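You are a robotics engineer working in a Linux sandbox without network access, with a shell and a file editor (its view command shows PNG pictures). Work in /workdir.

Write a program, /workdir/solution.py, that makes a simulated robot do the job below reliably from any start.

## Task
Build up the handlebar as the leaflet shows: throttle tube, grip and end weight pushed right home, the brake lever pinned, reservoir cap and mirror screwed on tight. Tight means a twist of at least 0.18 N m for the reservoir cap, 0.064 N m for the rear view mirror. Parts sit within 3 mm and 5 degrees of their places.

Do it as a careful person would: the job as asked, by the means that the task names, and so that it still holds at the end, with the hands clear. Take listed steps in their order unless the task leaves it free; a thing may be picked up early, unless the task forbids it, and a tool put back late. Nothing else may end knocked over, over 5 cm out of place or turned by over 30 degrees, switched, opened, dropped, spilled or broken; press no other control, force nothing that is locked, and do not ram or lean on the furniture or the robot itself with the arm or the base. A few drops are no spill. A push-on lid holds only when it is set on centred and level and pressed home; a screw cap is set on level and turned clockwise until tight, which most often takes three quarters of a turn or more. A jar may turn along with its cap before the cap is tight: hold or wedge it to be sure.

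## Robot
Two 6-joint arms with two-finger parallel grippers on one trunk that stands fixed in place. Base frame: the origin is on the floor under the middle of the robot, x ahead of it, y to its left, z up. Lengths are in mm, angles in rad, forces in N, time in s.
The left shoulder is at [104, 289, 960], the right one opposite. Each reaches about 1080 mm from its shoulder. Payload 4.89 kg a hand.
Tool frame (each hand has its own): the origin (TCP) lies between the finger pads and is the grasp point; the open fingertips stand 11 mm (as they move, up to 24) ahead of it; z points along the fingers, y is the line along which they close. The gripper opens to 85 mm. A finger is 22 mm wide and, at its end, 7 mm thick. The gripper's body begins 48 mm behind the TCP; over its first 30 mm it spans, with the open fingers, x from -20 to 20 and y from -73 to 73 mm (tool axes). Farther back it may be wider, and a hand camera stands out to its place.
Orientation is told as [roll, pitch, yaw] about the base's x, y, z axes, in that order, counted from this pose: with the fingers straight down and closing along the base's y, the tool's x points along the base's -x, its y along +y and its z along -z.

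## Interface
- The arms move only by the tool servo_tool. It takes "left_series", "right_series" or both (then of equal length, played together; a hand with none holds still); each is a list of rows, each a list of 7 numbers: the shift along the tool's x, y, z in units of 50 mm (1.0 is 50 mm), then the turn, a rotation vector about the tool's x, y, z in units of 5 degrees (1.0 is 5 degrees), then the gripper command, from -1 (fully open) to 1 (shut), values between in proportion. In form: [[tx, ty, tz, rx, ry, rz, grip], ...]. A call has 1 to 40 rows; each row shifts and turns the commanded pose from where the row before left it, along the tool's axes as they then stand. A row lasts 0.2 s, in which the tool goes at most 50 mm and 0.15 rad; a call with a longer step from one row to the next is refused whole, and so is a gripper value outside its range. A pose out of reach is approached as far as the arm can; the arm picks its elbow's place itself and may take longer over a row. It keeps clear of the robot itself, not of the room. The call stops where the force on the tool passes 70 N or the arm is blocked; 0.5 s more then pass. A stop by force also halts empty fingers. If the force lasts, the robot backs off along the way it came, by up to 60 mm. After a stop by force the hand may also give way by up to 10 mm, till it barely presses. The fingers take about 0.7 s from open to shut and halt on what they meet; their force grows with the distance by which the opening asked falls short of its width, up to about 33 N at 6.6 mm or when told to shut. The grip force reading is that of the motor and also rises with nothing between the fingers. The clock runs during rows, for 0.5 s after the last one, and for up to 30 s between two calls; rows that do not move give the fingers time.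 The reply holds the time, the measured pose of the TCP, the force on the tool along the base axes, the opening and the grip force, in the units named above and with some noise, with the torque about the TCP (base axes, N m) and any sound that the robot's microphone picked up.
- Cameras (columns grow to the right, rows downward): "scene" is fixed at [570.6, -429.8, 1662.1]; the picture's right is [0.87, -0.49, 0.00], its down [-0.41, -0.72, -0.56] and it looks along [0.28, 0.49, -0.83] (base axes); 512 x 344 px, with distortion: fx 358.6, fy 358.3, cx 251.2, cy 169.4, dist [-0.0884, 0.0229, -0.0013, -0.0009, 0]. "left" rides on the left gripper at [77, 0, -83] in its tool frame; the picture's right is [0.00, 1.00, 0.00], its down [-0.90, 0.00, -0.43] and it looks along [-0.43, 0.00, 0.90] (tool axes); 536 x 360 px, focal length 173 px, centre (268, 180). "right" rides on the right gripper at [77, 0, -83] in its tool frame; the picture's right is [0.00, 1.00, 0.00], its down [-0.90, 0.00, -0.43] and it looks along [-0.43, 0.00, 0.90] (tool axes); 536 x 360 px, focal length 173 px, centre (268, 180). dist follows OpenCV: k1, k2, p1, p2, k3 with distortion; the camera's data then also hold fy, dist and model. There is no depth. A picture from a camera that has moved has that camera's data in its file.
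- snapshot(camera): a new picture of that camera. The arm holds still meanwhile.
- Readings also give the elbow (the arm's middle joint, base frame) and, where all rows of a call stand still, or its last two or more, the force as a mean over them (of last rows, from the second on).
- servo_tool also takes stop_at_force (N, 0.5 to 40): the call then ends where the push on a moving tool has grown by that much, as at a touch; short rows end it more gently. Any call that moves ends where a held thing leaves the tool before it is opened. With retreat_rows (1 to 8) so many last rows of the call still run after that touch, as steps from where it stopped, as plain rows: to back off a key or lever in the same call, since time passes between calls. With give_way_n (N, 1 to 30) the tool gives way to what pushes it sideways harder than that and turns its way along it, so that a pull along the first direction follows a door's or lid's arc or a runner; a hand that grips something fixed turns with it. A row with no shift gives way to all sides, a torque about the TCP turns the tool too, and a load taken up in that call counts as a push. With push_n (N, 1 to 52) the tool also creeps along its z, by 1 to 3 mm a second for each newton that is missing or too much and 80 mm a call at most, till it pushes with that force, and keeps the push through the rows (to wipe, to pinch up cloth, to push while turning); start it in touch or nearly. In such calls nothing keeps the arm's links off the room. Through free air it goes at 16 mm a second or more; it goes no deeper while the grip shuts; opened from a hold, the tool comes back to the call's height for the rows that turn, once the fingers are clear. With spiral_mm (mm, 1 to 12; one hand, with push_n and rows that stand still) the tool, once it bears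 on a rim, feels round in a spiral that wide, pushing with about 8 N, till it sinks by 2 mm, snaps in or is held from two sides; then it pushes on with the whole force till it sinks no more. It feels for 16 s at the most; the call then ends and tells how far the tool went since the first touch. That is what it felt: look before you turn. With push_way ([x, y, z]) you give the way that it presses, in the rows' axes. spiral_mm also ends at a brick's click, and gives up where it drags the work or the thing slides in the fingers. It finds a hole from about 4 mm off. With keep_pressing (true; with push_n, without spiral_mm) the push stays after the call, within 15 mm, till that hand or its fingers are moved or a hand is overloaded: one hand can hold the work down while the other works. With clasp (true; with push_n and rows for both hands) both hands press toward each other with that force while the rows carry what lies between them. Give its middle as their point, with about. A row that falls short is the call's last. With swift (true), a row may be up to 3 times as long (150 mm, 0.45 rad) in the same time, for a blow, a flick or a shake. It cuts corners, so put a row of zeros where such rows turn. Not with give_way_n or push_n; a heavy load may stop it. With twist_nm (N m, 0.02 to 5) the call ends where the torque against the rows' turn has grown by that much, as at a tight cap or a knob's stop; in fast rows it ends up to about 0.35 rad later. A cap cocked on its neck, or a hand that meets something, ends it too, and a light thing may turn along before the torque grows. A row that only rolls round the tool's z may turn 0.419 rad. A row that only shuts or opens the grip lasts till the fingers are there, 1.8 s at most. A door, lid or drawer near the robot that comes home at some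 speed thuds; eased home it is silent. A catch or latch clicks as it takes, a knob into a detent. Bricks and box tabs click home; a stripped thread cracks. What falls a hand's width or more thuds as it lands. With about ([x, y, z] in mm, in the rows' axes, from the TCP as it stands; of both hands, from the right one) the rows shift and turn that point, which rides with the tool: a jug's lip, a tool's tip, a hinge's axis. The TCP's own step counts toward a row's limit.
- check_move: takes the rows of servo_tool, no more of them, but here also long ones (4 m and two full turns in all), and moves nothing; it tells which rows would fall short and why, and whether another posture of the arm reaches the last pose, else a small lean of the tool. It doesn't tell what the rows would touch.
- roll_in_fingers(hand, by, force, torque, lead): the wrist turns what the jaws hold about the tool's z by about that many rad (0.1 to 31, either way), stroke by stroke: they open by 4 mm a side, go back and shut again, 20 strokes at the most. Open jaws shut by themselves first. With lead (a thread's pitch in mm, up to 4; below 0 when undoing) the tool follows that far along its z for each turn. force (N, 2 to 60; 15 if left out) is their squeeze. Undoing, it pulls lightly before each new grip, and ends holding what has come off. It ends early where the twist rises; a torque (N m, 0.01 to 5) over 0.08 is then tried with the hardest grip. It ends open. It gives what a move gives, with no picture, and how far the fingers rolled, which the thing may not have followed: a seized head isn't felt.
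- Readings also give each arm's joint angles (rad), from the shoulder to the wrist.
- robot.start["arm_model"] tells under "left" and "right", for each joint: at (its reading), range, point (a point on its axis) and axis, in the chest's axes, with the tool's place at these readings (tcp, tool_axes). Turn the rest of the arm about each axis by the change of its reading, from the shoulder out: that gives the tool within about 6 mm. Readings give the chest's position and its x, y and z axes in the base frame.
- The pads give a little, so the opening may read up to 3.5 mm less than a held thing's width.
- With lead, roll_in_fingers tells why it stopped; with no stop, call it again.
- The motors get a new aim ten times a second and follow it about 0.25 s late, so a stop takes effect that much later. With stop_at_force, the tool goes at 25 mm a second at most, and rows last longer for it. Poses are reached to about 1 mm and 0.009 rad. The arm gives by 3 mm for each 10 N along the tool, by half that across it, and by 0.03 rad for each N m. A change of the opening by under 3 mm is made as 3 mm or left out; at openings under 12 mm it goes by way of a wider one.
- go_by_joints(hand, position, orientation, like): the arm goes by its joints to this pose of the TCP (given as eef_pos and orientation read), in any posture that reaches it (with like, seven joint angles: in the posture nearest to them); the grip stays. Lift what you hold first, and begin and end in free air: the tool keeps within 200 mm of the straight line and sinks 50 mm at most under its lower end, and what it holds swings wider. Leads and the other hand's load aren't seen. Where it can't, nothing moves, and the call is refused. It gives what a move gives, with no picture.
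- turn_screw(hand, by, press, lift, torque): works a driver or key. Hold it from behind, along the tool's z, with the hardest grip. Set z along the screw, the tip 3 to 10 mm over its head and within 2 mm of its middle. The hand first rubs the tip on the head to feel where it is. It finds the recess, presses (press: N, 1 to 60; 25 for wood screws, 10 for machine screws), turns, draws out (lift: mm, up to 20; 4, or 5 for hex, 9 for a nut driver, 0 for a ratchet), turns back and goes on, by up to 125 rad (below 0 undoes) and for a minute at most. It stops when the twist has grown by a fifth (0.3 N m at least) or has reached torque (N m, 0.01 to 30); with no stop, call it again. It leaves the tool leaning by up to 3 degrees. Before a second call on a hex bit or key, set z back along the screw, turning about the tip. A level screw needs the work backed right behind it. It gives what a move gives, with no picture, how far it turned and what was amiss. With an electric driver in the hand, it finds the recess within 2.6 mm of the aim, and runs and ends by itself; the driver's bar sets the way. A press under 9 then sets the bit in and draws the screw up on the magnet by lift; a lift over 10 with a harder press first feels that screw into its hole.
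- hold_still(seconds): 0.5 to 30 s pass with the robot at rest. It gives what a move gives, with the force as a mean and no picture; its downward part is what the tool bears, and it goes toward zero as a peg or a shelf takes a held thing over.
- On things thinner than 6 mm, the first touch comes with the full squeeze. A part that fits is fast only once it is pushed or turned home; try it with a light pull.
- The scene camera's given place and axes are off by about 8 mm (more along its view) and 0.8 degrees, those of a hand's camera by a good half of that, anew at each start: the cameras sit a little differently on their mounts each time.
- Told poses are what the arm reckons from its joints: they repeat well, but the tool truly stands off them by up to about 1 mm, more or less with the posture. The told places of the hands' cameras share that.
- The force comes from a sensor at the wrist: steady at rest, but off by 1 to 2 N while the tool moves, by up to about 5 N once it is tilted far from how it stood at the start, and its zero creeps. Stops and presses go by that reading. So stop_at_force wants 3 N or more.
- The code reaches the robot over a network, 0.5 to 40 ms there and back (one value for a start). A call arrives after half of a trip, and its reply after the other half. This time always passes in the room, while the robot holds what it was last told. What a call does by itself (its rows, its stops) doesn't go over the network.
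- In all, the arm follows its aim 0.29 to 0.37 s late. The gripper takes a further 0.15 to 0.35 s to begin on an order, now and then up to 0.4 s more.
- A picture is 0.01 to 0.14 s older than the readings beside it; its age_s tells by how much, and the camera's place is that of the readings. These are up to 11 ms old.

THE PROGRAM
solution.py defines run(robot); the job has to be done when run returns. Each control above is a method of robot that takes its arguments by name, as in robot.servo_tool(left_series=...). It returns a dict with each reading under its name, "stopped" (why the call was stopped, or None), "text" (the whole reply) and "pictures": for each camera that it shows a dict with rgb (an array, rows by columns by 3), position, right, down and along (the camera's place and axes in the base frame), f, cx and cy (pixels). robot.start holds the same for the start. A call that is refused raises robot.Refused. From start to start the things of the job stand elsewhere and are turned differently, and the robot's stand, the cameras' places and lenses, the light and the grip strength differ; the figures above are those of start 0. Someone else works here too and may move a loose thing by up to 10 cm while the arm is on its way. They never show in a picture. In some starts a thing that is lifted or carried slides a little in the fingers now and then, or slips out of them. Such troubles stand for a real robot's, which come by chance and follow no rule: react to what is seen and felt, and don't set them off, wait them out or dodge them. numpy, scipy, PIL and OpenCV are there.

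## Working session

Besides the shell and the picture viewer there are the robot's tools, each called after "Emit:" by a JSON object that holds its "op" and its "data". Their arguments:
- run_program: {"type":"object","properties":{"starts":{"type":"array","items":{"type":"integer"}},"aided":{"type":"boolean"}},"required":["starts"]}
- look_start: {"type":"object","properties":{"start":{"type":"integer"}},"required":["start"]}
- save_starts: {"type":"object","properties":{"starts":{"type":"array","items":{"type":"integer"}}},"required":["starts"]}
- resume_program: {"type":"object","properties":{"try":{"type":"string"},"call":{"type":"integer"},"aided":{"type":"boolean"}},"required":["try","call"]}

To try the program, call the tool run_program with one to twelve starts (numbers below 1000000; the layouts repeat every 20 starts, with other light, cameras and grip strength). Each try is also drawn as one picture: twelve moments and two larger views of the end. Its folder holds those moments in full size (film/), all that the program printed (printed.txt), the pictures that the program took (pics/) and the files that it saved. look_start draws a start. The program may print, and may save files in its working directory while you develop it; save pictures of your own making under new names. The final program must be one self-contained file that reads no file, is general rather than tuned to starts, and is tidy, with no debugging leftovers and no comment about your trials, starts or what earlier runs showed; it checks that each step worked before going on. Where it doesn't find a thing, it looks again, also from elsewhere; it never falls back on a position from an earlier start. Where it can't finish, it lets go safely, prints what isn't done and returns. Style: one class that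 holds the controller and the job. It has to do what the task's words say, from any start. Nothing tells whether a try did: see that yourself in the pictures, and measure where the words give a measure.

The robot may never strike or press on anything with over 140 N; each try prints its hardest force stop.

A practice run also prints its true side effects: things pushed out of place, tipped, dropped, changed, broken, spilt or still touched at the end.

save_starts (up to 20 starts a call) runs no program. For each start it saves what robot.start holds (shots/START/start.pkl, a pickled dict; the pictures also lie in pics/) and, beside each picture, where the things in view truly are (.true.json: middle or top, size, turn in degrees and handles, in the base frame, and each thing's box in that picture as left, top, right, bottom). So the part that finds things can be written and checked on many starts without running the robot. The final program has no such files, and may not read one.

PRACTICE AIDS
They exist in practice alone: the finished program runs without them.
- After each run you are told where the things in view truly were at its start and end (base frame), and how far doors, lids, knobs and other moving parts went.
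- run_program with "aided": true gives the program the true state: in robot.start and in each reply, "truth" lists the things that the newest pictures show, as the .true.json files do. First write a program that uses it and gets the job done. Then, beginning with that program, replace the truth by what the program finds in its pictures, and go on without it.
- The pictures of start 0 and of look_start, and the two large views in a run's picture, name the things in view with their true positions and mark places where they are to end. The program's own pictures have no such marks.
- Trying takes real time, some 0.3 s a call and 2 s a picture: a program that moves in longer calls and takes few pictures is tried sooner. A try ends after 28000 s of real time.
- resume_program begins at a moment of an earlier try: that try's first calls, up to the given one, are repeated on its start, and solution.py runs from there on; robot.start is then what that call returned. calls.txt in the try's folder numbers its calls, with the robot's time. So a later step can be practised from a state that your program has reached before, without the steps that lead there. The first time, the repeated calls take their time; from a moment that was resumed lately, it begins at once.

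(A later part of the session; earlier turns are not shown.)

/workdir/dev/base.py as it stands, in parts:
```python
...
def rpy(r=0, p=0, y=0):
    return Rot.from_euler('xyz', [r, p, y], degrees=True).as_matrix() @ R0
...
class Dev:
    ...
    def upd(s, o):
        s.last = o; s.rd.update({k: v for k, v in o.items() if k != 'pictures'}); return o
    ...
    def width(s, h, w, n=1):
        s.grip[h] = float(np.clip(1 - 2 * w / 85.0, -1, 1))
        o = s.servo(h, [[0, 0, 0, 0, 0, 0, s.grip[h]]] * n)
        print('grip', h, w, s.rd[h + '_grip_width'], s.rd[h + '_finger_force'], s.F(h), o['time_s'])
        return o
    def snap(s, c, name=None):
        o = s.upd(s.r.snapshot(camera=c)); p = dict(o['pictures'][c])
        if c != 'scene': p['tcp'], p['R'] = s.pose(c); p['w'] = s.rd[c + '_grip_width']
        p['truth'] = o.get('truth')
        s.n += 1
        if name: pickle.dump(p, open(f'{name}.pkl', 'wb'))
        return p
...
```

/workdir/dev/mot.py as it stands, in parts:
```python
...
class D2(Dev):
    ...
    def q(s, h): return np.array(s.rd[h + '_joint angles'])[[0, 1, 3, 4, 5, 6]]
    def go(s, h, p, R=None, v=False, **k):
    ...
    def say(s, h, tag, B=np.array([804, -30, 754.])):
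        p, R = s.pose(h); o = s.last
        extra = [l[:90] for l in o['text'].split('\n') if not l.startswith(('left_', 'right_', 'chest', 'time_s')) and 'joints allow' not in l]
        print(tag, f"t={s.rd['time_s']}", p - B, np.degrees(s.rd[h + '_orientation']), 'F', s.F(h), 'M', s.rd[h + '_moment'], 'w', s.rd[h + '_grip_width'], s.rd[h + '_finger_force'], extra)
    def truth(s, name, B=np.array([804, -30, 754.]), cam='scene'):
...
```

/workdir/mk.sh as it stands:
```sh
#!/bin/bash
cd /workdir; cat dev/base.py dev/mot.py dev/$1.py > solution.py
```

```bash
cd /workdir; cat dev/e18.py; tail -n 30 runs/021_start9/calls.txt; cat dev/vis0.py; cat show.py
```

```text
def run(robot):
    d = D2(robot); B = np.array([804, -30, 754.]); h = 'left'; R = rpy()
    def log(n): print([ (o[h + '_grip_width'], o[h + '_finger_force']) for o in (d.upd(robot.hold_still(seconds=.5)) for i in range(n))])
    d.go(h, B + [-27, 279, 60], R); d.width(h, 0); d.go(h, B + [-70, 314, 60], R); d.go(h, B + [-70, 314, 42], R); d.snap(h, 'd0'); d.go(h, B + [-70, 314, 20], R, step=2, stop_at_force=3); d.say(h, 'floor'); d.truth('rubber_d diaphragm', cam='left')
    d.width(h, 13); d.say(h, 'spread'); log(4); d.snap(h, 'd1')
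    d.go(h, B + [-70, 314, 80], R, step=10); d.truth('diaph', cam='left'); d.snap(h, 'd2'); log(4)
    d.go(h, B + [-70, 314, 180], R); d.go(h, B + [44.7, 110.5, 180], R); c = d.truth('diaph', cam='left')
    d.go(h, B + [44.7, 110.5, 150], R, step=10); d.snap(h, 'd3')
    d.go(h, B + [44.7, 110.5, 125], R, step=1, stop_at_force=3); d.say(h, 'down'); d.truth('diaph', cam='left'); d.snap(h, 'd4')
    d.still(h, 10, push_n=12, spiral_mm=2); d.say(h, 'spiral'); d.truth('diaph', cam='left'); d.snap(h, 'd5')
    d.go(h, d.pose(h)[0] + [0, 0, 1.5]); d.say(h, 'eased')
    d.width(h, 0); d.say(h, 'shut'); d.truth('diaph', cam='left'); d.go(h, d.pose(h)[0] + [0, 0, 30], R); c = d.truth('rubber', cam='left'); d.snap(h, 'd6')
    if c[2] > 118 or c[2] < 100: return
    d.go(h, B + [9, 350, 180], R); d.width(h, 55); d.go(h, B + [9, 350, 60], R); d.go(h, B + [9, 350, 27], R); c = d.truth('plate', cam='left')
    d.width(h, 0); d.say(h, 'plate'); d.go(h, B + [9, 350, 80], R); d.truth('plate', cam='left'); d.snap(h, 'y1')
    d.go(h, B + [9, 350, 180], R);  d.go(h, B + [44.5, 110, 180], R);  d.go(h, B + [44.5, 110, 153], R); d.snap(h, 'y2')
    d.go(h, B + [44.5, 110, 125], R, step=1, stop_at_force=3); d.say(h, 'down'); d.truth('diaph', cam='left'); d.snap(h, 'y3')
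    d.width(h, 55); d.truth('diaph', cam='left'); d.go(h, B + [44.5, 110, 180], R); d.snap(h, 'y4')
244 237.4 s snapshot
245 255.5 s servo_tool
246 255.5 s snapshot
247 255.6 s snapshot
248 256.5 s servo_tool
249 262.2 s servo_tool
250 262.2 s snapshot
251 263.2 s servo_tool
252 263.3 s snapshot
253 263.3 s snapshot
254 265.2 s servo_tool
255 266.9 s servo_tool
256 268.3 s servo_tool
257 269.2 s servo_tool
258 269.2 s snapshot
259 270.7 s servo_tool
260 271.8 s servo_tool
261 271.9 s snapshot
262 271.9 s snapshot
263 273.2 s servo_tool
264 275.1 s servo_tool
265 276.0 s servo_tool
266 276.1 s snapshot
267 279.4 s servo_tool
268 279.4 s snapshot
269 279.5 s snapshot
270 280.8 s servo_tool
271 280.8 s snapshot
272 281.7 s servo_tool
273 281.8 s snapshot
from scipy.optimize import least_squares
from scipy.ndimage import map_coordinates, gaussian_filter1d
TN = np.column_stack([[0, 1, 0], CAMD, CAMA])
def rv(v): return cv2.Rodrigues(np.asarray(v, float))[0]
class V:
    def __init__(s, p, mode='cam'):
        s.rgb = p['rgb'].astype(np.float32); s.raw = p['rgb']; s.w = p.get('w')
        s.C0 = Rot.from_matrix(np.column_stack([p['right'], p['down'], p['along']])).as_matrix(); s.p0 = np.array(p['position'], float)
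        s.Rt = s.C0 @ TN.T; s.tcp = s.p0 - s.Rt @ CAM
        if mode == 'tcp': s.tcp = p['tcp']; s.Rt = p['R']
        if mode == 'mix': s.tcp = p['tcp']
        s.set(np.zeros(6))
    def set(s, c):
        c = np.r_[c, np.zeros(10 - len(c))]
        s.pos = s.tcp + s.Rt @ (CAM + c[:3]); s.C = s.Rt @ TN @ rv(c[3:6] / 100)
        s.f = 172.8 + c[6]; s.cx = 267.5 + c[7]; s.cy = 179.5 + c[8]; s.k = c[9] / 1000; return s
    def proj(s, P):
        q = (np.asarray(P, float) - s.pos) @ s.C; z = np.maximum(q[..., 2:], 1.0); xy = q[..., :2] / z
        xy = xy * (1 + s.k * np.minimum((xy ** 2).sum(-1, keepdims=True), 5))
        return xy * s.f + [s.cx, s.cy]
    def ray(s, uv):
        uv = np.asarray(uv, float); d = np.concatenate([(uv - [s.cx, s.cy]) / s.f, np.ones(uv.shape[:-1] + (1,))], -1) @ s.C.T
        return d / np.linalg.norm(d, axis=-1, keepdims=True)
    def plane(s, uv, val, ax=2):
        d = s.ray(uv); return s.pos + d * ((val - s.pos[ax]) / d[..., ax])[..., None]
def seg(a, b, n):
    a = np.array(a, float); b = np.array(b, float); t = (np.arange(n) + .5)[:, None] / n
    return a + (b - a) * t, np.tile(unit(b - a), (n, 1))
def circ(c, ax, r, n=40, a0=0, a1=360):
    ax = unit(ax); u = unit(np.cross(ax, [0, 0, 1.]) if abs(ax[2]) < .9 else np.cross([0, 1., 0], ax)); w = np.cross(ax, u)
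    t = np.radians(a0 + (a1 - a0) * (np.arange(n) + .5) / n)[:, None]
    return np.array(c, float) + r * (np.cos(t) * u + np.sin(t) * w), -np.sin(t) * u + np.cos(t) * w
def sides(a, b, r, eye, n=10):
    a = np.array(a, float); b = np.array(b, float); ax = unit(b - a); e = eye - a; e = e - ax * (e @ ax); D = np.linalg.norm(e); e /= D; w = np.cross(ax, e)
    c = min(r / D, .99); sn = np.sqrt(1 - c * c); o1 = r * (c * e + sn * w); o2 = r * (c * e - sn * w)
    return cat(seg(a + o1, b + o1, n), seg(b + o2, a + o2, n))
def cat(*l): return np.vstack([x[0] for x in l]), np.vstack([x[1] for x in l])
def samp(img, uv):
    sh = uv.shape[:-1]; m = uv.reshape(-1, sh[-1], 2).astype(np.float32)
    return np.stack([map_coordinates(img[..., k], [m[..., 1], m[..., 0]], order=1, mode='nearest') for k in range(3)], -1).reshape(sh + (3,))
def edges(v, P, T, rng, feat=None, thr=6):
    p = v.proj(P); t = v.proj(P + T * .1) - p; t /= np.linalg.norm(t, axis=1, keepdims=True) + 1e-9; n = t[:, ::-1] * [1, -1]
    ok = (((P - v.pos) @ v.C[:, 2]) > 15) & (p[:, 0] > 4) & (p[:, 0] < 531) & (p[:, 1] > 4) & (p[:, 1] < 355)
    s = np.arange(-rng - 3, rng + 3.01, .5)
    prof = sum(samp(v.rgb, p[:, None] + n[:, None] * s[None, :, None] + k * t[:, None]) for k in (-1, 0, 1)) / 3
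    if feat is None: g = np.linalg.norm(gaussian_filter1d(prof, 1.5, 1, order=1), axis=2) * 2
    else: g = gaussian_filter1d(feat(prof), 1.5, 1, order=1) * 2
    gg = g * np.exp(-.5 * (s / (rng + .5)) ** 2); gg[:, :6] = -9; gg[:, -6:] = -9
    i = gg.argmax(1); r = np.arange(len(p)); ok &= (g[r, i] > thr) & (i > 6) & (i < len(s) - 7)
    w = prof[r[:, None], i[:, None] + np.arange(-6, 7)]; d = w[:, -2:].mean(1) - w[:, :2].mean(1)
    dv = np.maximum(np.diff((w * d[:, None]).sum(2), axis=1), 0) ** 2
    off = s[i] + (dv * (np.arange(12) - 5.5) * .5).sum(1) / (dv.sum(1) + 1e-9)
    return p + n * off[:, None], n, ok, w[:, :2].mean(1), w[:, -2:].mean(1)
def fit(model, x0, views, rngs=(6, 4, 2, 2), sig=None, setcam=None, vis=None):
    x = np.array(x0, float); x0 = x.copy(); sig = np.full(len(x), 1e3) if sig is None else np.array(sig, float)
    for rng in rngs:
        M = []
        for v in views:
            if setcam: setcam(x, v)
            m = []
            for P, T, feat, thr in model(x, v):
                q, n, ok, ca, cb = edges(v, P, T, rng, feat, thr)
                if vis: ok &= vis(v, P, q, ca, cb)
                m.append((q, n, ok))
            M.append([np.concatenate(z) for z in zip(*m)])
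        def res(x):
            o = []
            for v, (q, n, ok) in zip(views, M):
                if setcam: setcam(x, v)
                P = np.vstack([c[0] for c in model(x, v)]); o.append(((v.proj(P) - q) * n).sum(1)[ok])
            return np.concatenate(o + [(x - x0) / sig * .3])
        r = least_squares(res, x, loss='cauchy', f_scale=max(.3, rng / 6)); x = r.x
    e = res(x)[:-len(x)]
    sd = np.sqrt(np.diag(np.linalg.pinv(r.jac.T @ r.jac))) * .3
    return x, sd, e, M
def overlay(v, curves, sc=4, crop=None, pts=None, gain=1.0):
    im = cv2.resize(np.clip(255 * (v.rgb[:, :, ::-1] / 255) ** gain, 0, 255).astype(np.uint8), None, fx=sc, fy=sc, interpolation=cv2.INTER_CUBIC)
    for P in curves:
        for u in v.proj(P):
            if abs(u).max() < 2000: cv2.circle(im, tuple(((u + .5) * sc - .5).round().astype(int)), 1, (0, 255, 0), -1)
    if pts is not None:
        for u in pts: cv2.circle(im, tuple(((u + .5) * sc - .5).round().astype(int)), 1, (255, 0, 255), -1)
    if crop: im = im[crop[1] * sc:crop[3] * sc, crop[0] * sc:crop[2] * sc]
    return im
def tile(ims, cols, out='v/a.png'):
    H = max(i.shape[0] for i in ims); W = max(i.shape[1] for i in ims)
    ims = [np.pad(i, ((0, H - i.shape[0]), (0, W - i.shape[1]), (0, 0))) for i in ims]
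    while len(ims) % cols: ims.append(np.zeros_like(ims[0]))
    cv2.imwrite(out, np.vstack([np.hstack(ims[i:i + cols]) for i in range(0, len(ims), cols)]))
np.set_printoptions(precision=2, suppress=True, linewidth=170)
import sys,pickle,cv2,numpy as np
# show.py out scale cols files...
out,sc,cols=sys.argv[1],float(sys.argv[2]),int(sys.argv[3]); ims=[]
for f in sys.argv[4:]:
    crop=None
    if '@' in f: f,c=f.split('@'); crop=[int(x) for x in c.split(',')]
    im=pickle.load(open(f,'rb'))['rgb'][:,:,::-1] if f.endswith('pkl') else cv2.imread(f)
    if crop: im=im[crop[1]:crop[3],crop[0]:crop[2]]
    ims.append(cv2.resize(im,None,fx=sc,fy=sc,interpolation=cv2.INTER_CUBIC if sc>=1 else cv2.INTER_AREA))
H=max(i.shape[0] for i in ims);W=max(i.shape[1] for i in ims)
ims=[np.pad(i,((0,H-i.shape[0]),(0,W-i.shape[1]),(0,0))) for i in ims]
while len(ims)%cols: ims.append(np.zeros_like(ims[0]))
cv2.imwrite(out,np.vstack([np.hstack(ims[i:i+cols]) for i in range(0,len(ims),cols)]))
```

View /workdir/start0/pics/000_scene.png

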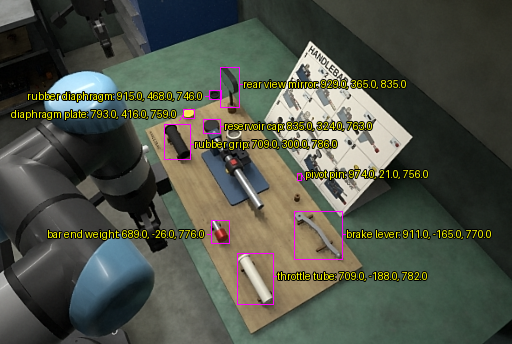

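```bash
cd /workdir; cat tab.py; python3 tab.py | head -150; ls runs/021_start9 runs/021_start9/film | head -60; cat runs/021_start9/printed.txt
```

```text
import json,pickle,numpy as np
names={}
for s in range(20):
    th={}
    for c in ['scene','left','right']:
        for t in json.load(open(f'shots/{s}/pics/000_{c}.true.json'))['things']:
            th[t['name']]=t
    for n,t in th.items(): names.setdefault(n,{})[s]=t
for n,v in names.items():
    print(n)
    for s,t in v.items(): print('  ',s,{k:x for k,x in t.items() if k not in('name','box')})
for s in range(20):
    d=pickle.load(open(f'shots/{s}/start.pkl','rb'))
    print(s,d['left_eef_pos'],d['right_eef_pos'],d['chest position'],d['pictures']['scene']['position'],d['pictures']['scene']['f'],d['pictures']['scene']['rgb'].shape,d['pictures']['left']['f'],d['pictures']['left']['rgb'].shape)
throttle tube
   0 {'centre': [709.0, -188.0, 782.0], 'size': [34.0, 34.0, 125.0], 'yaw': -39.0, 'tilt': 90, 'foot_top_z': [765.0, 799.0]}
   1 {'centre': [709.0, -337.0, 782.0], 'size': [34.0, 34.0, 125.0], 'yaw': -33.0, 'tilt': 90, 'foot_top_z': [765.0, 799.0]}
   2 {'centre': [709.0, -388.0, 782.0], 'size': [34.0, 34.0, 125.0], 'yaw': -38.0, 'tilt': 90, 'foot_top_z': [765.0, 799.0]}
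   3 {'centre': [709.0, -288.0, 782.0], 'size': [34.0, 34.0, 125.0], 'yaw': -33.0, 'tilt': 90, 'foot_top_z': [765.0, 799.0]}
   4 {'centre': [709.0, -288.0, 782.0], 'size': [34.0, 34.0, 125.0], 'yaw': -34.0, 'tilt': 90, 'foot_top_z': [765.0, 799.0]}
   5 {'centre': [709.0, -287.0, 782.0], 'size': [34.0, 34.0, 125.0], 'yaw': -39.0, 'tilt': 90, 'foot_top_z': [765.0, 799.0]}
   6 {'centre': [709.0, -288.0, 782.0], 'size': [34.0, 34.0, 125.0], 'yaw': -39.0, 'tilt': 90, 'foot_top_z': [765.0, 799.0]}
   7 {'centre': [709.0, -388.0, 782.0], 'size': [34.0, 34.0, 125.0], 'yaw': -33.0, 'tilt': 90, 'foot_top_z': [765.0, 799.0]}
   8 {'centre': [709.0, -288.0, 782.0], 'size': [34.0, 34.0, 125.0], 'yaw': -40.0, 'tilt': 90, 'foot_top_z': [765.0, 799.0]}
   9 {'centre': [709.0, -288.0, 782.0], 'size': [34.0, 34.0, 125.0], 'yaw': -39.0, 'tilt': 90, 'foot_top_z': [765.0, 799.0]}
   10 {'centre': [709.0, -288.0, 782.0], 'size': [34.0, 34.0, 125.0], 'yaw': -35.0, 'tilt': 90, 'foot_top_z': [765.0, 799.0]}
   11 {'centre': [709.0, -388.0, 782.0], 'size': [34.0, 34.0, 125.0], 'yaw': -39.0, 'tilt': 90, 'foot_top_z': [765.0, 799.0]}
   12 {'centre': [709.0, -288.0, 782.0], 'size': [34.0, 34.0, 125.0], 'yaw': -33.0, 'tilt': 90, 'foot_top_z': [765.0, 799.0]}
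   13 {'centre': [709.0, -288.0, 782.0], 'size': [34.0, 34.0, 125.0], 'yaw': -39.0, 'tilt': 90, 'foot_top_z': [765.0, 799.0]}
   14 {'centre': [709.0, -288.0, 782.0], 'size': [34.0, 34.0, 125.0], 'yaw': -33.0, 'tilt': 90, 'foot_top_z': [765.0, 799.0]}
   15 {'centre': [709.0, -288.0, 782.0], 'size': [34.0, 34.0, 125.0], 'yaw': -39.0, 'tilt': 90, 'foot_top_z': [765.0, 799.0]}
   16 {'centre': [709.0, -338.0, 782.0], 'size': [34.0, 34.0, 125.0], 'yaw': -33.0, 'tilt': 90, 'foot_top_z': [765.0, 799.0]}
   17 {'centre': [709.0, -87.0, 782.0], 'size': [34.0, 34.0, 125.0], 'yaw': -39.0, 'tilt': 90, 'foot_top_z': [765.0, 799.0]}
   18 {'centre': [709.0, -388.0, 782.0], 'size': [34.0, 34.0, 125.0], 'yaw': -33.0, 'tilt': 90, 'foot_top_z': [765.0, 799.0]}
   19 {'centre': [709.0, -388.0, 782.0], 'size': [34.0, 34.0, 125.0], 'yaw': -40.0, 'tilt': 90, 'foot_top_z': [765.0, 799.0]}
rubber grip
   0 {'centre': [709.0, 300.0, 786.0], 'size': [44.0, 44.0, 119.0], 'yaw': -119.0, 'tilt': 90, 'foot_top_z': [764.0, 808.0]}
   1 {'centre': [709.0, 151.0, 786.0], 'size': [44.0, 44.0, 119.0], 'yaw': -122.0, 'tilt': 90, 'foot_top_z': [764.0, 808.0]}
   2 {'centre': [709.0, 100.0, 786.0], 'size': [44.0, 44.0, 119.0], 'yaw': -120.0, 'tilt': 90, 'foot_top_z': [764.0, 808.0]}
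   3 {'centre': [709.0, 200.0, 786.0], 'size': [44.0, 44.0, 119.0], 'yaw': -122.0, 'tilt': 90, 'foot_top_z': [764.0, 808.0]}
   4 {'centre': [709.0, 200.0, 786.0], 'size': [44.0, 44.0, 119.0], 'yaw': -122.0, 'tilt': 90, 'foot_top_z': [764.0, 808.0]}
   5 {'centre': [709.0, 201.0, 786.0], 'size': [44.0, 44.0, 119.0], 'yaw': -120.0, 'tilt': 90, 'foot_top_z': [764.0, 808.0]}
   6 {'centre': [709.0, 200.0, 786.0], 'size': [44.0, 44.0, 119.0], 'yaw': -120.0, 'tilt': 90, 'foot_top_z': [764.0, 808.0]}
   7 {'centre': [709.0, 100.0, 786.0], 'size': [44.0, 44.0, 119.0], 'yaw': -122.0, 'tilt': 90, 'foot_top_z': [764.0, 808.0]}
   8 {'centre': [709.0, 200.0, 786.0], 'size': [44.0, 44.0, 119.0], 'yaw': -119.0, 'tilt': 90, 'foot_top_z': [764.0, 808.0]}
   9 {'centre': [709.0, 200.0, 786.0], 'size': [44.0, 44.0, 119.0], 'yaw': -119.0, 'tilt': 90, 'foot_top_z': [764.0, 808.0]}
   10 {'centre': [709.0, 200.0, 786.0], 'size': [44.0, 44.0, 119.0], 'yaw': -120.0, 'tilt': 90, 'foot_top_z': [764.0, 808.0]}
   11 {'centre': [709.0, 100.0, 786.0], 'size': [44.0, 44.0, 119.0], 'yaw': -119.0, 'tilt': 90, 'foot_top_z': [764.0, 808.0]}
   12 {'centre': [709.0, 200.0, 786.0], 'size': [44.0, 44.0, 119.0], 'yaw': -122.0, 'tilt': 90, 'foot_top_z': [764.0, 808.0]}
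   13 {'centre': [709.0, 200.0, 786.0], 'size': [44.0, 44.0, 119.0], 'yaw': -119.0, 'tilt': 90, 'foot_top_z': [764.0, 808.0]}
   14 {'centre': [709.0, 200.0, 786.0], 'size': [44.0, 44.0, 119.0], 'yaw': -121.0, 'tilt': 90, 'foot_top_z': [764.0, 808.0]}
   15 {'centre': [709.0, 200.0, 786.0], 'size': [44.0, 44.0, 119.0], 'yaw': -120.0, 'tilt': 90, 'foot_top_z': [764.0, 808.0]}
   16 {'centre': [709.0, 150.0, 786.0], 'size': [44.0, 44.0, 119.0], 'yaw': -122.0, 'tilt': 90, 'foot_top_z': [764.0, 808.0]}
   17 {'centre': [709.0, 401.0, 786.0], 'size': [44.0, 44.0, 119.0], 'yaw': -119.0, 'tilt': 90, 'foot_top_z': [764.0, 808.0]}
   18 {'centre': [709.0, 100.0, 786.0], 'size': [44.0, 44.0, 119.0], 'yaw': -121.0, 'tilt': 90, 'foot_top_z': [764.0, 808.0]}
   19 {'centre': [709.0, 100.0, 786.0], 'size': [44.0, 44.0, 119.0], 'yaw': -120.0, 'tilt': 90, 'foot_top_z': [764.0, 808.0]}
bar end weight
   0 {'centre': [689.0, -26.0, 776.0], 'size': [30.0, 30.0, 60.0], 'yaw': -93.0, 'tilt': 90, 'foot_top_z': [761.0, 791.0]}
   1 {'centre': [689.0, -176.0, 776.0], 'size': [30.0, 30.0, 60.0], 'yaw': -92.0, 'tilt': 90, 'foot_top_z': [761.0, 791.0]}
   2 {'centre': [689.0, -226.0, 776.0], 'size': [30.0, 30.0, 60.0], 'yaw': -92.0, 'tilt': 90, 'foot_top_z': [761.0, 791.0]}
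   3 {'centre': [689.0, -126.0, 776.0], 'size': [30.0, 30.0, 60.0], 'yaw': -92.0, 'tilt': 90, 'foot_top_z': [761.0, 791.0]}
   4 {'centre': [689.0, -126.0, 776.0], 'size': [30.0, 30.0, 60.0], 'yaw': -92.0, 'tilt': 90, 'foot_top_z': [761.0, 791.0]}
   5 {'centre': [689.0, -126.0, 776.0], 'size': [30.0, 30.0, 60.0], 'yaw': -93.0, 'tilt': 90, 'foot_top_z': [761.0, 791.0]}
   6 {'centre': [689.0, -126.0, 776.0], 'size': [30.0, 30.0, 60.0], 'yaw': -92.0, 'tilt': 90, 'foot_top_z': [761.0, 791.0]}
   7 {'centre': [689.0, -226.0, 776.0], 'size': [30.0, 30.0, 60.0], 'yaw': -92.0, 'tilt': 90, 'foot_top_z': [761.0, 791.0]}
   8 {'centre': [689.0, -126.0, 776.0], 'size': [30.0, 30.0, 60.0], 'yaw': -93.0, 'tilt': 90, 'foot_top_z': [761.0, 791.0]}
   9 {'centre': [689.0, -126.0, 776.0], 'size': [30.0, 30.0, 60.0], 'yaw': -93.0, 'tilt': 90, 'foot_top_z': [761.0, 791.0]}
   10 {'centre': [689.0, -126.0, 776.0], 'size': [30.0, 30.0, 60.0], 'yaw': -92.0, 'tilt': 90, 'foot_top_z': [761.0, 791.0]}
   11 {'centre': [689.0, -226.0, 776.0], 'size': [30.0, 30.0, 60.0], 'yaw': -93.0, 'tilt': 90, 'foot_top_z': [761.0, 791.0]}
   12 {'centre': [689.0, -126.0, 776.0], 'size': [30.0, 30.0, 60.0], 'yaw': -92.0, 'tilt': 90, 'foot_top_z': [761.0, 791.0]}
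   13 {'centre': [689.0, -126.0, 776.0], 'size': [30.0, 30.0, 60.0], 'yaw': -93.0, 'tilt': 90, 'foot_top_z': [761.0, 791.0]}
   14 {'centre': [689.0, -126.0, 776.0], 'size': [30.0, 30.0, 60.0], 'yaw': -92.0, 'tilt': 90, 'foot_top_z': [761.0, 791.0]}
   15 {'centre': [689.0, -126.0, 776.0], 'size': [30.0, 30.0, 60.0], 'yaw': -93.0, 'tilt': 90, 'foot_top_z': [761.0, 791.0]}
   16 {'centre': [689.0, -176.0, 776.0], 'size': [30.0, 30.0, 60.0], 'yaw': -92.0, 'tilt': 90, 'foot_top_z': [761.0, 791.0]}
   17 {'centre': [689.0, 74.0, 776.0], 'size': [30.0, 30.0, 60.0], 'yaw': -93.0, 'tilt': 90, 'foot_top_z': [761.0, 791.0]}
   18 {'centre': [689.0, -226.0, 776.0], 'size': [30.0, 30.0, 60.0], 'yaw': -92.0, 'tilt': 90, 'foot_top_z': [761.0, 791.0]}
   19 {'centre': [689.0, -226.0, 776.0], 'size': [30.0, 30.0, 60.0], 'yaw': -93.0, 'tilt': 90, 'foot_top_z': [761.0, 791.0]}
brake lever
   0 {'centre': [911.0, -165.0, 770.0], 'size': [162.0, 46.0, 16.0], 'yaw': -90.0, 'tilt': 0, 'foot_top_z': [762.0, 778.0]}
   1 {'centre': [911.0, -315.0, 770.0], 'size': [162.0, 46.0, 16.0], 'yaw': -90.0, 'tilt': 0, 'foot_top_z': [762.0, 778.0]}
   2 {'centre': [911.0, -365.0, 770.0], 'size': [162.0, 46.0, 16.0], 'yaw': -90.0, 'tilt': 0, 'foot_top_z': [762.0, 778.0]}
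   3 {'centre': [911.0, -265.0, 770.0], 'size': [162.0, 46.0, 16.0], 'yaw': -90.0, 'tilt': 0, 'foot_top_z': [762.0, 778.0]}
   4 {'centre': [911.0, -265.0, 770.0], 'size': [162.0, 46.0, 16.0], 'yaw': -90.0, 'tilt': 0, 'foot_top_z': [762.0, 778.0]}
   5 {'centre': [911.0, -265.0, 770.0], 'size': [162.0, 46.0, 16.0], 'yaw': -90.0, 'tilt': 0, 'foot_top_z': [762.0, 778.0]}
   6 {'centre': [911.0, -265.0, 770.0], 'size': [162.0, 46.0, 16.0], 'yaw': -90.0, 'tilt': 0, 'foot_top_z': [762.0, 778.0]}
   7 {'centre': [911.0, -365.0, 770.0], 'size': [162.0, 46.0, 16.0], 'yaw': -90.0, 'tilt': 0, 'foot_top_z': [762.0, 778.0]}
   8 {'centre': [911.0, -265.0, 770.0], 'size': [162.0, 46.0, 16.0], 'yaw': -90.0, 'tilt': 0, 'foot_top_z': [762.0, 778.0]}
   9 {'centre': [911.0, -265.0, 770.0], 'size': [162.0, 46.0, 16.0], 'yaw': -90.0, 'tilt': 0, 'foot_top_z': [762.0, 778.0]}
   10 {'centre': [911.0, -265.0, 770.0], 'size': [162.0, 46.0, 16.0], 'yaw': -90.0, 'tilt': 0, 'foot_top_z': [762.0, 778.0]}
   11 {'centre': [911.0, -365.0, 770.0], 'size': [162.0, 46.0, 16.0], 'yaw': -90.0, 'tilt': 0, 'foot_top_z': [762.0, 778.0]}
   12 {'centre': [911.0, -265.0, 770.0], 'size': [162.0, 46.0, 16.0], 'yaw': -90.0, 'tilt': 0, 'foot_top_z': [762.0, 778.0]}
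   13 {'centre': [911.0, -265.0, 770.0], 'size': [162.0, 46.0, 16.0], 'yaw': -90.0, 'tilt': 0, 'foot_top_z': [762.0, 778.0]}
   14 {'centre': [911.0, -265.0, 770.0], 'size': [162.0, 46.0, 16.0], 'yaw': -90.0, 'tilt': 0, 'foot_top_z': [762.0, 778.0]}
   15 {'centre': [911.0, -265.0, 770.0], 'size': [162.0, 46.0, 16.0], 'yaw': -90.0, 'tilt': 0, 'foot_top_z': [762.0, 778.0]}
   16 {'centre': [911.0, -315.0, 770.0], 'size': [162.0, 46.0, 16.0], 'yaw': -90.0, 'tilt': 0, 'foot_top_z': [762.0, 778.0]}
   17 {'centre': [911.0, -65.0, 770.0], 'size': [162.0, 46.0, 16.0], 'yaw': -90.0, 'tilt': 0, 'foot_top_z': [762.0, 778.0]}
   18 {'centre': [911.0, -365.0, 770.0], 'size': [162.0, 46.0, 16.0], 'yaw': -90.0, 'tilt': 0, 'foot_top_z': [762.0, 778.0]}
   19 {'centre': [911.0, -365.0, 770.0], 'size': [162.0, 46.0, 16.0], 'yaw': -90.0, 'tilt': 0, 'foot_top_z': [762.0, 778.0]}
pivot pin
   0 {'centre': [974.0, 21.0, 756.0], 'size': [13.0, 13.0, 32.0], 'yaw': 57.0, 'tilt': 0, 'foot_top_z': [740.0, 772.0]}
   2 {'centre': [972.0, -292.0, 756.0], 'size': [13.0, 13.0, 32.0], 'yaw': -57.0, 'tilt': 0, 'foot_top_z': [740.0, 772.0]}
   4 {'centre': [957.0, -104.0, 760.0], 'size': [13.0, 13.0, 32.0], 'yaw': 149.0, 'tilt': 90, 'foot_top_z': [754.0, 767.0]}
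   5 {'centre': [962.0, -107.0, 760.0], 'size': [13.0, 13.0, 32.0], 'yaw': 85.0, 'tilt': 90, 'foot_top_z': [754.0, 767.0]}
   6 {'centre': [960.0, -124.0, 760.0], 'size': [13.0, 13.0, 32.0], 'yaw': -147.0, 'tilt': 90, 'foot_top_z': [754.0, 767.0]}
   7 {'centre': [939.0, -212.0, 760.0], 'size': [13.0, 13.0, 32.0], 'yaw': -54.0, 'tilt': 90, 'foot_top_z': [754.0, 767.0]}
   8 {'centre': [976.0, -170.0, 756.0], 'size': [13.0, 13.0, 32.0], 'yaw': 6.0, 'tilt': 0, 'foot_top_z': [740.0, 772.0]}
   9 {'centre': [974.0, -115.0, 756.0], 'size': [13.0, 13.0, 32.0], 'yaw': -118.0, 'tilt': 0, 'foot_top_z': [740.0, 772.0]}
   10 {'centre': [1009.0, -123.0, 746.0], 'size': [13.0, 13.0, 32.0], 'yaw': 82.0, 'tilt': 90, 'foot_top_z': [739.0, 754.0]}
   11 {'centre': [907.0, -216.0, 760.0], 'size': [13.0, 13.0, 32.0], 'yaw': -132.0, 'tilt': 90, 'foot_top_z': [754.0, 767.0]}
   12 {'centre': [950.0, -163.0, 760.0], 'size': [13.0, 13.0, 32.0], 'yaw': -166.0, 'tilt': 90, 'foot_top_z': [754.0, 767.0]}
   13 {'centre': [967.0, -87.0, 760.0], 'size': [13.0, 13.0, 32.0], 'yaw': 180.0, 'tilt': 90, 'foot_top_z': [754.0, 767.0]}
   14 {'centre': [950.0, -63.0, 760.0], 'size': [13.0, 13.0, 32.0], 'yaw': 12.0, 'tilt': 90, 'foot_top_z': [754.0, 767.0]}
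   15 {'centre': [964.0, -163.0, 760.0], 'size': [13.0, 13.0, 32.0], 'yaw': -32.0, 'tilt': 90, 'foot_top_z': [754.0, 767.0]}
   16 {'centre': [913.0, -107.0, 760.0], 'size': [13.0, 13.0, 32.0], 'yaw': 40.0, 'tilt': 90, 'foot_top_z': [753.0, 768.0]}
   17 {'centre': [962.0, 12.0, 760.0], 'size': [13.0, 13.0, 32.0], 'yaw': 13.0, 'tilt': 90, 'foot_top_z': [754.0, 767.0]}
   18 {'centre': [913.0, -178.0, 760.0], 'size': [13.0, 13.0, 32.0], 'yaw': -59.0, 'tilt': 90, 'foot_top_z': [753.0, 768.0]}
   19 {'centre': [921.0, -174.0, 760.0], 'size': [13.0, 13.0, 32.0], 'yaw': -30.0, 'tilt': 90, 'foot_top_z': [754.0, 767.0]}
rubber diaphragm
   0 {'centre': [915.0, 468.0, 746.0], 'size': [40.0, 40.0, 12.0], 'yaw': -140.0, 'tilt': 0, 'foot_top_z': [740.0, 752.0]}
   1 {'centre': [731.0, 291.0, 754.0], 'size': [40.0, 40.0, 12.0], 'yaw': 31.0, 'tilt': 37, 'foot_top_z': [732.0, 775.0]}
   2 {'centre': [792.0, 83.0, 760.0], 'size': [40.0, 40.0, 12.0], 'yaw': 144.0, 'tilt': 0, 'foot_top_z': [754.0, 766.0]}
   3 {'centre': [633.0, 224.0, 756.0], 'size': [40.0, 40.0, 12.0], 'yaw': -3.0, 'tilt': 56, 'foot_top_z': [736.0, 777.0]}
   4 {'centre': [632.0, 263.0, 755.0], 'size': [40.0, 40.0, 12.0], 'yaw': -83.0, 'tilt': 49, 'foot_top_z': [733.0, 777.0]}
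   5 {'centre': [937.0, 175.0, 760.0], 'size': [40.0, 40.0, 12.0], 'yaw': 76.0, 'tilt': 0, 'foot_top_z': [754.0, 766.0]}
   6 {'centre': [642.0, 260.0, 760.0], 'size': [40.0, 40.0, 12.0], 'yaw': 79.0, 'tilt': 0, 'foot_top_z': [754.0, 766.0]}
   7 {'centre': [718.0, 237.0, 755.0], 'size': [40.0, 40.0, 12.0], 'yaw': -115.0, 'tilt': 48, 'foot_top_z': [733.0, 778.0]}
   8 {'centre': [823.0, 374.0, 746.0], 'size': [40.0, 40.0, 12.0], 'yaw': 80.0, 'tilt': 0, 'foot_top_z': [740.0, 752.0]}
   9 {'centre': [777.0, 249.0, 760.0], 'size': [40.0, 40.0, 12.0], 'yaw': -164.0, 'tilt': 0, 'foot_top_z': [754.0, 766.0]}
   10 {'centre': [886.0, 373.0, 746.0], 'size': [40.0, 40.0, 12.0], 'yaw': 59.0, 'tilt': 0, 'foot_top_z': [740.0, 752.0]}
   11 {'centre': [773.0, 103.0, 760.0], 'size': [40.0, 40.0, 12.0], 'yaw': -104.0, 'tilt': 0, 'foot_top_z': [754.0, 766.0]}
   12 {'centre': [785.0, 346.0, 748.0], 'size': [40.0, 40.0, 12.0], 'yaw': 13.0, 'tilt': 9, 'foot_top_z': [739.0, 758.0]}
   13 {'centre': [950.0, 130.0, 760.0], 'size': [40.0, 40.0, 12.0], 'yaw': 30.0, 'tilt': 0, 'foot_top_z': [754.0, 766.0]}
   14 {'centre': [867.0, 338.0, 755.0], 'size': [40.0, 40.0, 12.0], 'yaw': -45.0, 'tilt': 44, 'foot_top_z': [731.0, 778.0]}
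   15 {'centre': [795.0, 246.0, 760.0], 'size': [40.0, 40.0, 12.0], 'yaw': -82.0, 'tilt': 0, 'foot_top_z': [754.0, 766.0]}
   16 {'centre': [694.0, 274.0, 760.0], 'size': [40.0, 40.0, 12.0], 'yaw': 112.0, 'tilt': 0, 'foot_top_z': [754.0, 766.0]}
   17 {'centre': [858.0, 494.0, 760.0], 'size': [40.0, 40.0, 12.0], 'yaw': -73.0, 'tilt': 0, 'foot_top_z': [754.0, 766.0]}
   18 {'centre': [945.0, 71.0, 760.0], 'size': [40.0, 40.0, 12.0], 'yaw': 172.0, 'tilt': 0, 'foot_top_z': [754.0, 766.0]}
   19 {'centre': [644.0, 53.0, 760.0], 'size': [40.0, 40.0, 12.0], 'yaw': -52.0, 'tilt': 0, 'foot_top_z': [754.0, 766.0]}
diaphragm plate
   0 {'centre': [793.0, 416.0, 759.0], 'size': [38.0, 38.0, 11.0], 'yaw': -26.0, 'tilt': 0, 'foot_top_z': [754.0, 765.0]}
   1 {'centre': [645.0, 178.0, 759.0], 'size': [38.0, 38.0, 11.0], 'yaw': -144.0, 'tilt': 0, 'foot_top_z': [754.0, 765.0]}
   2 {'centre': [802.0, 273.0, 745.0], 'size': [38.0, 38.0, 11.0], 'yaw': -21.0, 'tilt': 0, 'foot_top_z': [740.0, 751.0]}
   3 {'centre': [812.0, 353.0, 745.0], 'size': [38.0, 38.0, 11.0], 'yaw': 56.0, 'tilt': 0, 'foot_top_z': [740.0, 751.0]}
   4 {'centre': [765.0, 299.0, 759.0], 'size': [38.0, 38.0, 11.0], 'yaw': 94.0, 'tilt': 0, 'foot_top_z': [754.0, 765.0]}
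   5 {'centre': [714.0, 325.0, 759.0], 'size': [38.0, 38.0, 11.0], 'yaw': 153.0, 'tilt': 0, 'foot_top_z': [754.0, 765.0]}
   6 {'centre': [843.0, 317.0, 759.0], 'size': [38.0, 38.0, 11.0], 'yaw': -171.0, 'tilt': 0, 'foot_top_z': [754.0, 765.0]}
   7 {'centre': [876.0, 195.0, 759.0], 'size': [38.0, 38.0, 11.0], 'yaw': -170.0, 'tilt': 0, 'foot_top_z': [754.0, 765.0]}
   8 {'centre': [645.0, 134.0, 759.0], 'size': [38.0, 38.0, 11.0], 'yaw': -64.0, 'tilt': 0, 'foot_top_z': [754.0, 765.0]}
   9 {'centre': [813.0, 320.0, 759.0], 'size': [38.0, 38.0, 11.0], 'yaw': 178.0, 'tilt': 0, 'foot_top_z': [754.0, 765.0]}
   10 {'centre': [879.0, 256.0, 759.0], 'size': [38.0, 38.0, 11.0], 'yaw': -79.0, 'tilt': 0, 'foot_top_z': [754.0, 765.0]}
   11 {'centre': [805.0, 224.0, 759.0], 'size': [38.0, 38.0, 11.0], 'yaw': 171.0, 'tilt': 0, 'foot_top_z': [754.0, 765.0]}
   12 {'centre': [886.0, 343.0, 748.0], 'size': [38.0, 38.0, 11.0], 'yaw': 7.0, 'tilt': 17, 'foot_top_z': [737.0, 760.0]}
   13 {'centre': [744.0, 322.0, 759.0], 'size': [38.0, 38.0, 11.0], 'yaw': 129.0, 'tilt': 0, 'foot_top_z': [754.0, 765.0]}
   14 {'centre': [780.0, 216.0, 759.0], 'size': [38.0, 38.0, 11.0], 'yaw': -144.0, 'tilt': 0, 'foot_top_z': [754.0, 765.0]}
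   15 {'centre': [724.0, 327.0, 759.0], 'size': [38.0, 38.0, 11.0], 'yaw': 160.0, 'tilt': 0, 'foot_top_z': [754.0, 765.0]}
   16 {'centre': [774.0, 293.0, 748.0], 'size': [38.0, 38.0, 11.0], 'yaw': -168.0, 'tilt': 17, 'foot_top_z': [737.0, 760.0]}
   17 {'centre': [932.0, 330.0, 759.0], 'size': [38.0, 38.0, 11.0], 'yaw': 178.0, 'tilt': 0, 'foot_top_z': [754.0, 765.0]}
   18 {'centre': [631.0, 152.0, 753.0], 'size': [38.0, 38.0, 11.0], 'yaw': -163.0, 'tilt': 49, 'foot_top_z': [733.0, 773.0]}
   19 {'centre': [865.0, 219.0, 759.0], 'size': [38.0, 38.0, 11.0], 'yaw': -20.0, 'tilt': 0, 'foot_top_z': [754.0, 765.0]}
reservoir cap
   0 {'centre': [835.0, 324.0, 763.0], 'size': [50.0, 50.0, 18.0], 'yaw': -99.0, 'tilt': 0, 'foot_top_z': [754.0, 772.0]}
   1 {'centre': [869.0, 145.0, 763.0], 'size': [50.0, 50.0, 18.0], 'yaw': -90.0, 'tilt': 0, 'foot_top_z': [754.0, 772.0]}
   2 {'centre': [870.0, 125.0, 763.0], 'size': [50.0, 50.0, 18.0], 'yaw': -132.0, 'tilt': 0, 'foot_top_z': [754.0, 772.0]}
   3 {'centre': [835.0, 207.0, 763.0], 'size': [50.0, 50.0, 18.0], 'yaw': 39.0, 'tilt': 0, 'foot_top_z': [754.0, 772.0]}
runs/021_start9:
calls.txt
d0.pkl
d1.pkl
d2.pkl
d3.pkl
d4.pkl
d5.pkl
d6.pkl
film
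film.png
pics
printed.txt
solution.py
y1.pkl
y2.pkl
y3.pkl
y4.pkl

runs/021_start9/film:
00_210s.png
01_210s.png
02_222s.png
03_222s.png
04_234s.png
05_234s.png
06_255s.png
07_255s.png
08_269s.png
09_269s.png
10_282s.png
11_282s.png
grip left 0 0.0 31.6 [ 0.2 -0.1 -0.4] 213.4
floor t=218.1 [-69.4 314.   26.6] [0.17 0.   0.34] F [ 0.5 -0.6  0.6] M [0.04, 0.06, 0.02] w 0.0 29.3 ['stopped in row 11 (left hand): the force on the tool changed by as much as was asked; the ']
   TRUE rubber diaphragm [-70. 314.   6.] -163.0 1 [ 0. 12.]
   TRUE diaphragm plate [  9. 350.   5.] 178.0 0 [ 0. 11.]
grip left 13 13.6 0.1 [-1.2 -0.5  2.5] 219.4
spread t=219.4 [-69.6 313.9  27.5] [ 0.23  0.   -0.29] F [-1.2 -0.5  2.5] M [0.0, 0.02, 0.0] w 13.6 0.1 []
[(13.6, 0.1), (13.6, 0.0), (13.6, 0.1), (13.6, 0.0)]
   TRUE rubber diaphragm [-70. 315.  57.] -162.0 0 [51. 64.]
   TRUE diaphragm plate [  9. 350.   5.] 178.0 0 [ 0. 11.]
[(13.6, 0.0), (13.6, 0.1), (13.6, 0.0), (13.6, 0.1)]
   TRUE rubber diaphragm [ 44. 111. 158.] -162.0 1 [152. 164.]
   TRUE diaphragm plate [  9. 350.   5.] 178.0 0 [ 0. 11.]
down t=237.3 [ 44.9 110.4 141.6] [0.17 0.17 0.11] F [ 0.1 -0.2  0.7] M [0.02, 0.03, 0.02] w 13.6 0.1 ['stopped in row 12 (left hand): the force on the tool changed by as much as was asked; the ']
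   TRUE rubber diaphragm [ 45. 111. 120.] -162.0 1 [113. 126.]
   TRUE diaphragm plate [  9. 350.   5.] 178.0 0 [ 0. 11.]
spiral t=255.5 [ 42.8 106.9 134.3] [-0.17 -0.8  -1.38] F [10.6 -0.7  6.8] M [-0.01, -0.09, -0.06] w 14.0 0.0 ['the left tool went since the first touch: [-1.9, -3.2, -0.8]']
   TRUE rubber diaphragm [ 44. 110. 113.] -159.0 0 [107. 119.]
   TRUE diaphragm plate [  9. 350.   5.] 178.0 0 [ 0. 11.]
eased t=256.5 [ 42.8 106.9 134.4] [-0.29 -0.97 -1.38] F [11.2 -1.2  3.7] M [-0.01, -0.17, -0.03] w 14.0 0.1 []
grip left 0 0.0 6.5 [7.3 3.3 4.3] 262.2
shut t=262.2 [ 41.9 109.2 134. ] [ 0.   -0.69 -1.32] F [7.3 3.3 4.3] M [0.11, -0.06, 0.02] w 0.0 6.5 []
   TRUE rubber diaphragm [ 43. 110. 113.] -160.0 0 [107. 119.]
   TRUE diaphragm plate [  9. 350.   5.] 178.0 0 [ 0. 11.]
   TRUE rubber grip [  1. -56.  79.] 23.0 90 [ 56. 101.]
   TRUE rubber diaphragm [ 44. 111. 113.] -159.0 0 [107. 119.]
grip left 55 55.2 0.1 [ 0.3 -0.3 -0.1] 266.9
   TRUE diaphragm plate [  9. 350.   5.] 178.0 0 [ 0. 11.]
grip left 0 38.0 39.2 [0.  0.  0.4] 270.7
plate t=270.7 [  8.8 349.7  26.9] [-0.06 -0.11  0.  ] F [0.  0.  0.4] M [0.02, -0.02, 0.0] w 38.0 39.2 []
   TRUE diaphragm plate [  9. 351.  60.] 178.0 4 [53. 66.]
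down t=279.4 [ 44.3 110.3 142.7] [ 0.   -0.23  0.  ] F [-0.3  0.   0.8] M [0.02, 0.0, 0.01] w 38.0 38.7 ['stopped in row 14 (left hand): the force on the tool changed by as much as was asked; the ']
   TRUE rubber diaphragm [ 44. 111. 113.] -159.0 0 [107. 119.]
   TRUE diaphragm plate [ 45. 111. 122.] 178.0 3 [116. 129.]
grip left 55 55.2 0.0 [0.1 0.  0.3] 280.8
   TRUE rubber diaphragm [ 44. 111. 113.] -159.0 0 [107. 119.]
   TRUE diaphragm plate [ 44. 111. 117.] 177.0 0 [112. 123.]Exception ignored on flushing sys.stdout:
BrokenPipeError: [Errno 32] Broken pipe
```

```bash
cd /workdir; python3 tab.py 2>/dev/null | sed -n '/reservoir cap/,/^handlebar/p' | head -50; cat > dev/e19.py <<'EOF'
def run(robot):
    d = D2(robot); B = np.array([804, -30, 754.]); h = 'left'; R = rpy()
    d.go(h, B + [44, 200, 180], R); c = d.truth('cap', cam='left'); d.width(h, 70)
    d.go(h, B + [c[0], c[1], 80], R); d.snap(h, 'c0'); d.go(h, B + [c[0], c[1], 25], R); c = d.truth('cap', cam='left'); d.snap(h, 'c1')
    d.width(h, 0); d.say(h, 'cap'); d.go(h, B + [c[0], c[1], 180], R); d.truth('cap', cam='left'); d.snap(h, 'c2')
    d.go(h, B + [44.3, 110.4, 180], R); d.go(h, B + [44.3, 110.4, 155], R); d.truth('cap', cam='left'); d.snap(h, 'c3')
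    d.go(h, B + [44.3, 110.4, 120], R, step=1, stop_at_force=4); d.say(h, 'down'); d.truth('cap', cam='left'); d.snap(h, 'c4'); print(d.q(h))
    for i in range(3):
        o = d.upd(robot.roll_in_fingers(hand=h, by=8, force=25, torque=0.25, lead=3)); d.say(h, 'roll'); print(o['text'][-600:]); d.truth('cap handlebar', cam='left'); d.snap(h, f'c5{i}')
        break
EOF
./mk.sh e19
```

```text
reservoir cap
   0 {'centre': [835.0, 324.0, 763.0], 'size': [50.0, 50.0, 18.0], 'yaw': -99.0, 'tilt': 0, 'foot_top_z': [754.0, 772.0]}
   1 {'centre': [869.0, 145.0, 763.0], 'size': [50.0, 50.0, 18.0], 'yaw': -90.0, 'tilt': 0, 'foot_top_z': [754.0, 772.0]}
   2 {'centre': [870.0, 125.0, 763.0], 'size': [50.0, 50.0, 18.0], 'yaw': -132.0, 'tilt': 0, 'foot_top_z': [754.0, 772.0]}
   3 {'centre': [835.0, 207.0, 763.0], 'size': [50.0, 50.0, 18.0], 'yaw': 39.0, 'tilt': 0, 'foot_top_z': [754.0, 772.0]}
   4 {'centre': [867.0, 219.0, 763.0], 'size': [50.0, 50.0, 18.0], 'yaw': 4.0, 'tilt': 0, 'foot_top_z': [754.0, 772.0]}
   5 {'centre': [853.0, 209.0, 763.0], 'size': [50.0, 50.0, 18.0], 'yaw': -169.0, 'tilt': 0, 'foot_top_z': [754.0, 772.0]}
   6 {'centre': [864.0, 249.0, 763.0], 'size': [50.0, 50.0, 18.0], 'yaw': 152.0, 'tilt': 0, 'foot_top_z': [754.0, 772.0]}
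   7 {'centre': [869.0, 95.0, 763.0], 'size': [50.0, 50.0, 18.0], 'yaw': -90.0, 'tilt': 0, 'foot_top_z': [754.0, 772.0]}
   8 {'centre': [850.0, 238.0, 763.0], 'size': [50.0, 50.0, 18.0], 'yaw': -58.0, 'tilt': 0, 'foot_top_z': [754.0, 772.0]}
   9 {'centre': [869.0, 195.0, 763.0], 'size': [50.0, 50.0, 18.0], 'yaw': -90.0, 'tilt': 0, 'foot_top_z': [754.0, 772.0]}
   10 {'centre': [843.0, 186.0, 763.0], 'size': [50.0, 50.0, 18.0], 'yaw': -77.0, 'tilt': 0, 'foot_top_z': [754.0, 772.0]}
   11 {'centre': [877.0, 102.0, 763.0], 'size': [50.0, 50.0, 18.0], 'yaw': 96.0, 'tilt': 0, 'foot_top_z': [754.0, 772.0]}
   12 {'centre': [869.0, 195.0, 763.0], 'size': [50.0, 50.0, 18.0], 'yaw': -90.0, 'tilt': 0, 'foot_top_z': [754.0, 772.0]}
   13 {'centre': [869.0, 195.0, 763.0], 'size': [50.0, 50.0, 18.0], 'yaw': -90.0, 'tilt': 0, 'foot_top_z': [754.0, 772.0]}
   14 {'centre': [869.0, 195.0, 763.0], 'size': [50.0, 50.0, 18.0], 'yaw': -90.0, 'tilt': 0, 'foot_top_z': [754.0, 772.0]}
   15 {'centre': [869.0, 195.0, 763.0], 'size': [50.0, 50.0, 18.0], 'yaw': -90.0, 'tilt': 0, 'foot_top_z': [754.0, 772.0]}
   16 {'centre': [869.0, 145.0, 763.0], 'size': [50.0, 50.0, 18.0], 'yaw': -90.0, 'tilt': 0, 'foot_top_z': [754.0, 772.0]}
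   17 {'centre': [842.0, 380.0, 763.0], 'size': [50.0, 50.0, 18.0], 'yaw': 90.0, 'tilt': 0, 'foot_top_z': [754.0, 772.0]}
   18 {'centre': [869.0, 95.0, 763.0], 'size': [50.0, 50.0, 18.0], 'yaw': -90.0, 'tilt': 0, 'foot_top_z': [754.0, 772.0]}
   19 {'centre': [872.0, 114.0, 763.0], 'size': [50.0, 50.0, 18.0], 'yaw': 12.0, 'tilt': 0, 'foot_top_z': [754.0, 772.0]}
rear view mirror
   0 {'centre': [929.0, 365.0, 835.0], 'size': [96.0, 16.0, 161.0], 'yaw': -90.0, 'tilt': 0, 'foot_top_z': [755.0, 916.0]}
   1 {'centre': [929.0, 215.0, 835.0], 'size': [96.0, 16.0, 161.0], 'yaw': -90.0, 'tilt': 0, 'foot_top_z': [755.0, 916.0]}
   2 {'centre': [929.0, 165.0, 835.0], 'size': [96.0, 16.0, 161.0], 'yaw': -90.0, 'tilt': 0, 'foot_top_z': [755.0, 916.0]}
   3 {'centre': [929.0, 265.0, 835.0], 'size': [96.0, 16.0, 161.0], 'yaw': -90.0, 'tilt': 0, 'foot_top_z': [755.0, 916.0]}
   4 {'centre': [929.0, 265.0, 835.0], 'size': [96.0, 16.0, 161.0], 'yaw': -90.0, 'tilt': 0, 'foot_top_z': [755.0, 916.0]}
   5 {'centre': [929.0, 265.0, 835.0], 'size': [96.0, 16.0, 161.0], 'yaw': -90.0, 'tilt': 0, 'foot_top_z': [755.0, 916.0]}
   6 {'centre': [929.0, 265.0, 835.0], 'size': [96.0, 16.0, 161.0], 'yaw': -90.0, 'tilt': 0, 'foot_top_z': [755.0, 916.0]}
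   7 {'centre': [929.0, 165.0, 835.0], 'size': [96.0, 16.0, 161.0], 'yaw': -90.0, 'tilt': 0, 'foot_top_z': [755.0, 916.0]}
   8 {'centre': [929.0, 265.0, 835.0], 'size': [96.0, 16.0, 161.0], 'yaw': -90.0, 'tilt': 0, 'foot_top_z': [755.0, 916.0]}
   9 {'centre': [929.0, 265.0, 835.0], 'size': [96.0, 16.0, 161.0], 'yaw': -90.0, 'tilt': 0, 'foot_top_z': [755.0, 916.0]}
   10 {'centre': [929.0, 265.0, 835.0], 'size': [96.0, 16.0, 161.0], 'yaw': -90.0, 'tilt': 0, 'foot_top_z': [755.0, 916.0]}
   11 {'centre': [929.0, 165.0, 835.0], 'size': [96.0, 16.0, 161.0], 'yaw': -90.0, 'tilt': 0, 'foot_top_z': [755.0, 916.0]}
   12 {'centre': [929.0, 265.0, 835.0], 'size': [96.0, 16.0, 161.0], 'yaw': -90.0, 'tilt': 0, 'foot_top_z': [755.0, 916.0]}
   13 {'centre': [929.0, 265.0, 835.0], 'size': [96.0, 16.0, 161.0], 'yaw': -90.0, 'tilt': 0, 'foot_top_z': [755.0, 916.0]}
   14 {'centre': [929.0, 265.0, 835.0], 'size': [96.0, 16.0, 161.0], 'yaw': -90.0, 'tilt': 0, 'foot_top_z': [755.0, 916.0]}
   15 {'centre': [929.0, 265.0, 835.0], 'size': [96.0, 16.0, 161.0], 'yaw': -90.0, 'tilt': 0, 'foot_top_z': [755.0, 916.0]}
   16 {'centre': [929.0, 215.0, 835.0], 'size': [96.0, 16.0, 161.0], 'yaw': -90.0, 'tilt': 0, 'foot_top_z': [755.0, 916.0]}
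   17 {'centre': [929.0, 465.0, 835.0], 'size': [96.0, 16.0, 161.0], 'yaw': -90.0, 'tilt': 0, 'foot_top_z': [755.0, 916.0]}
   18 {'centre': [929.0, 165.0, 835.0], 'size': [96.0, 16.0, 161.0], 'yaw': -90.0, 'tilt': 0, 'foot_top_z': [755.0, 916.0]}
   19 {'centre': [929.0, 165.0, 835.0], 'size': [96.0, 16.0, 161.0], 'yaw': -90.0, 'tilt': 0, 'foot_top_z': [755.0, 916.0]}
handlebar
```

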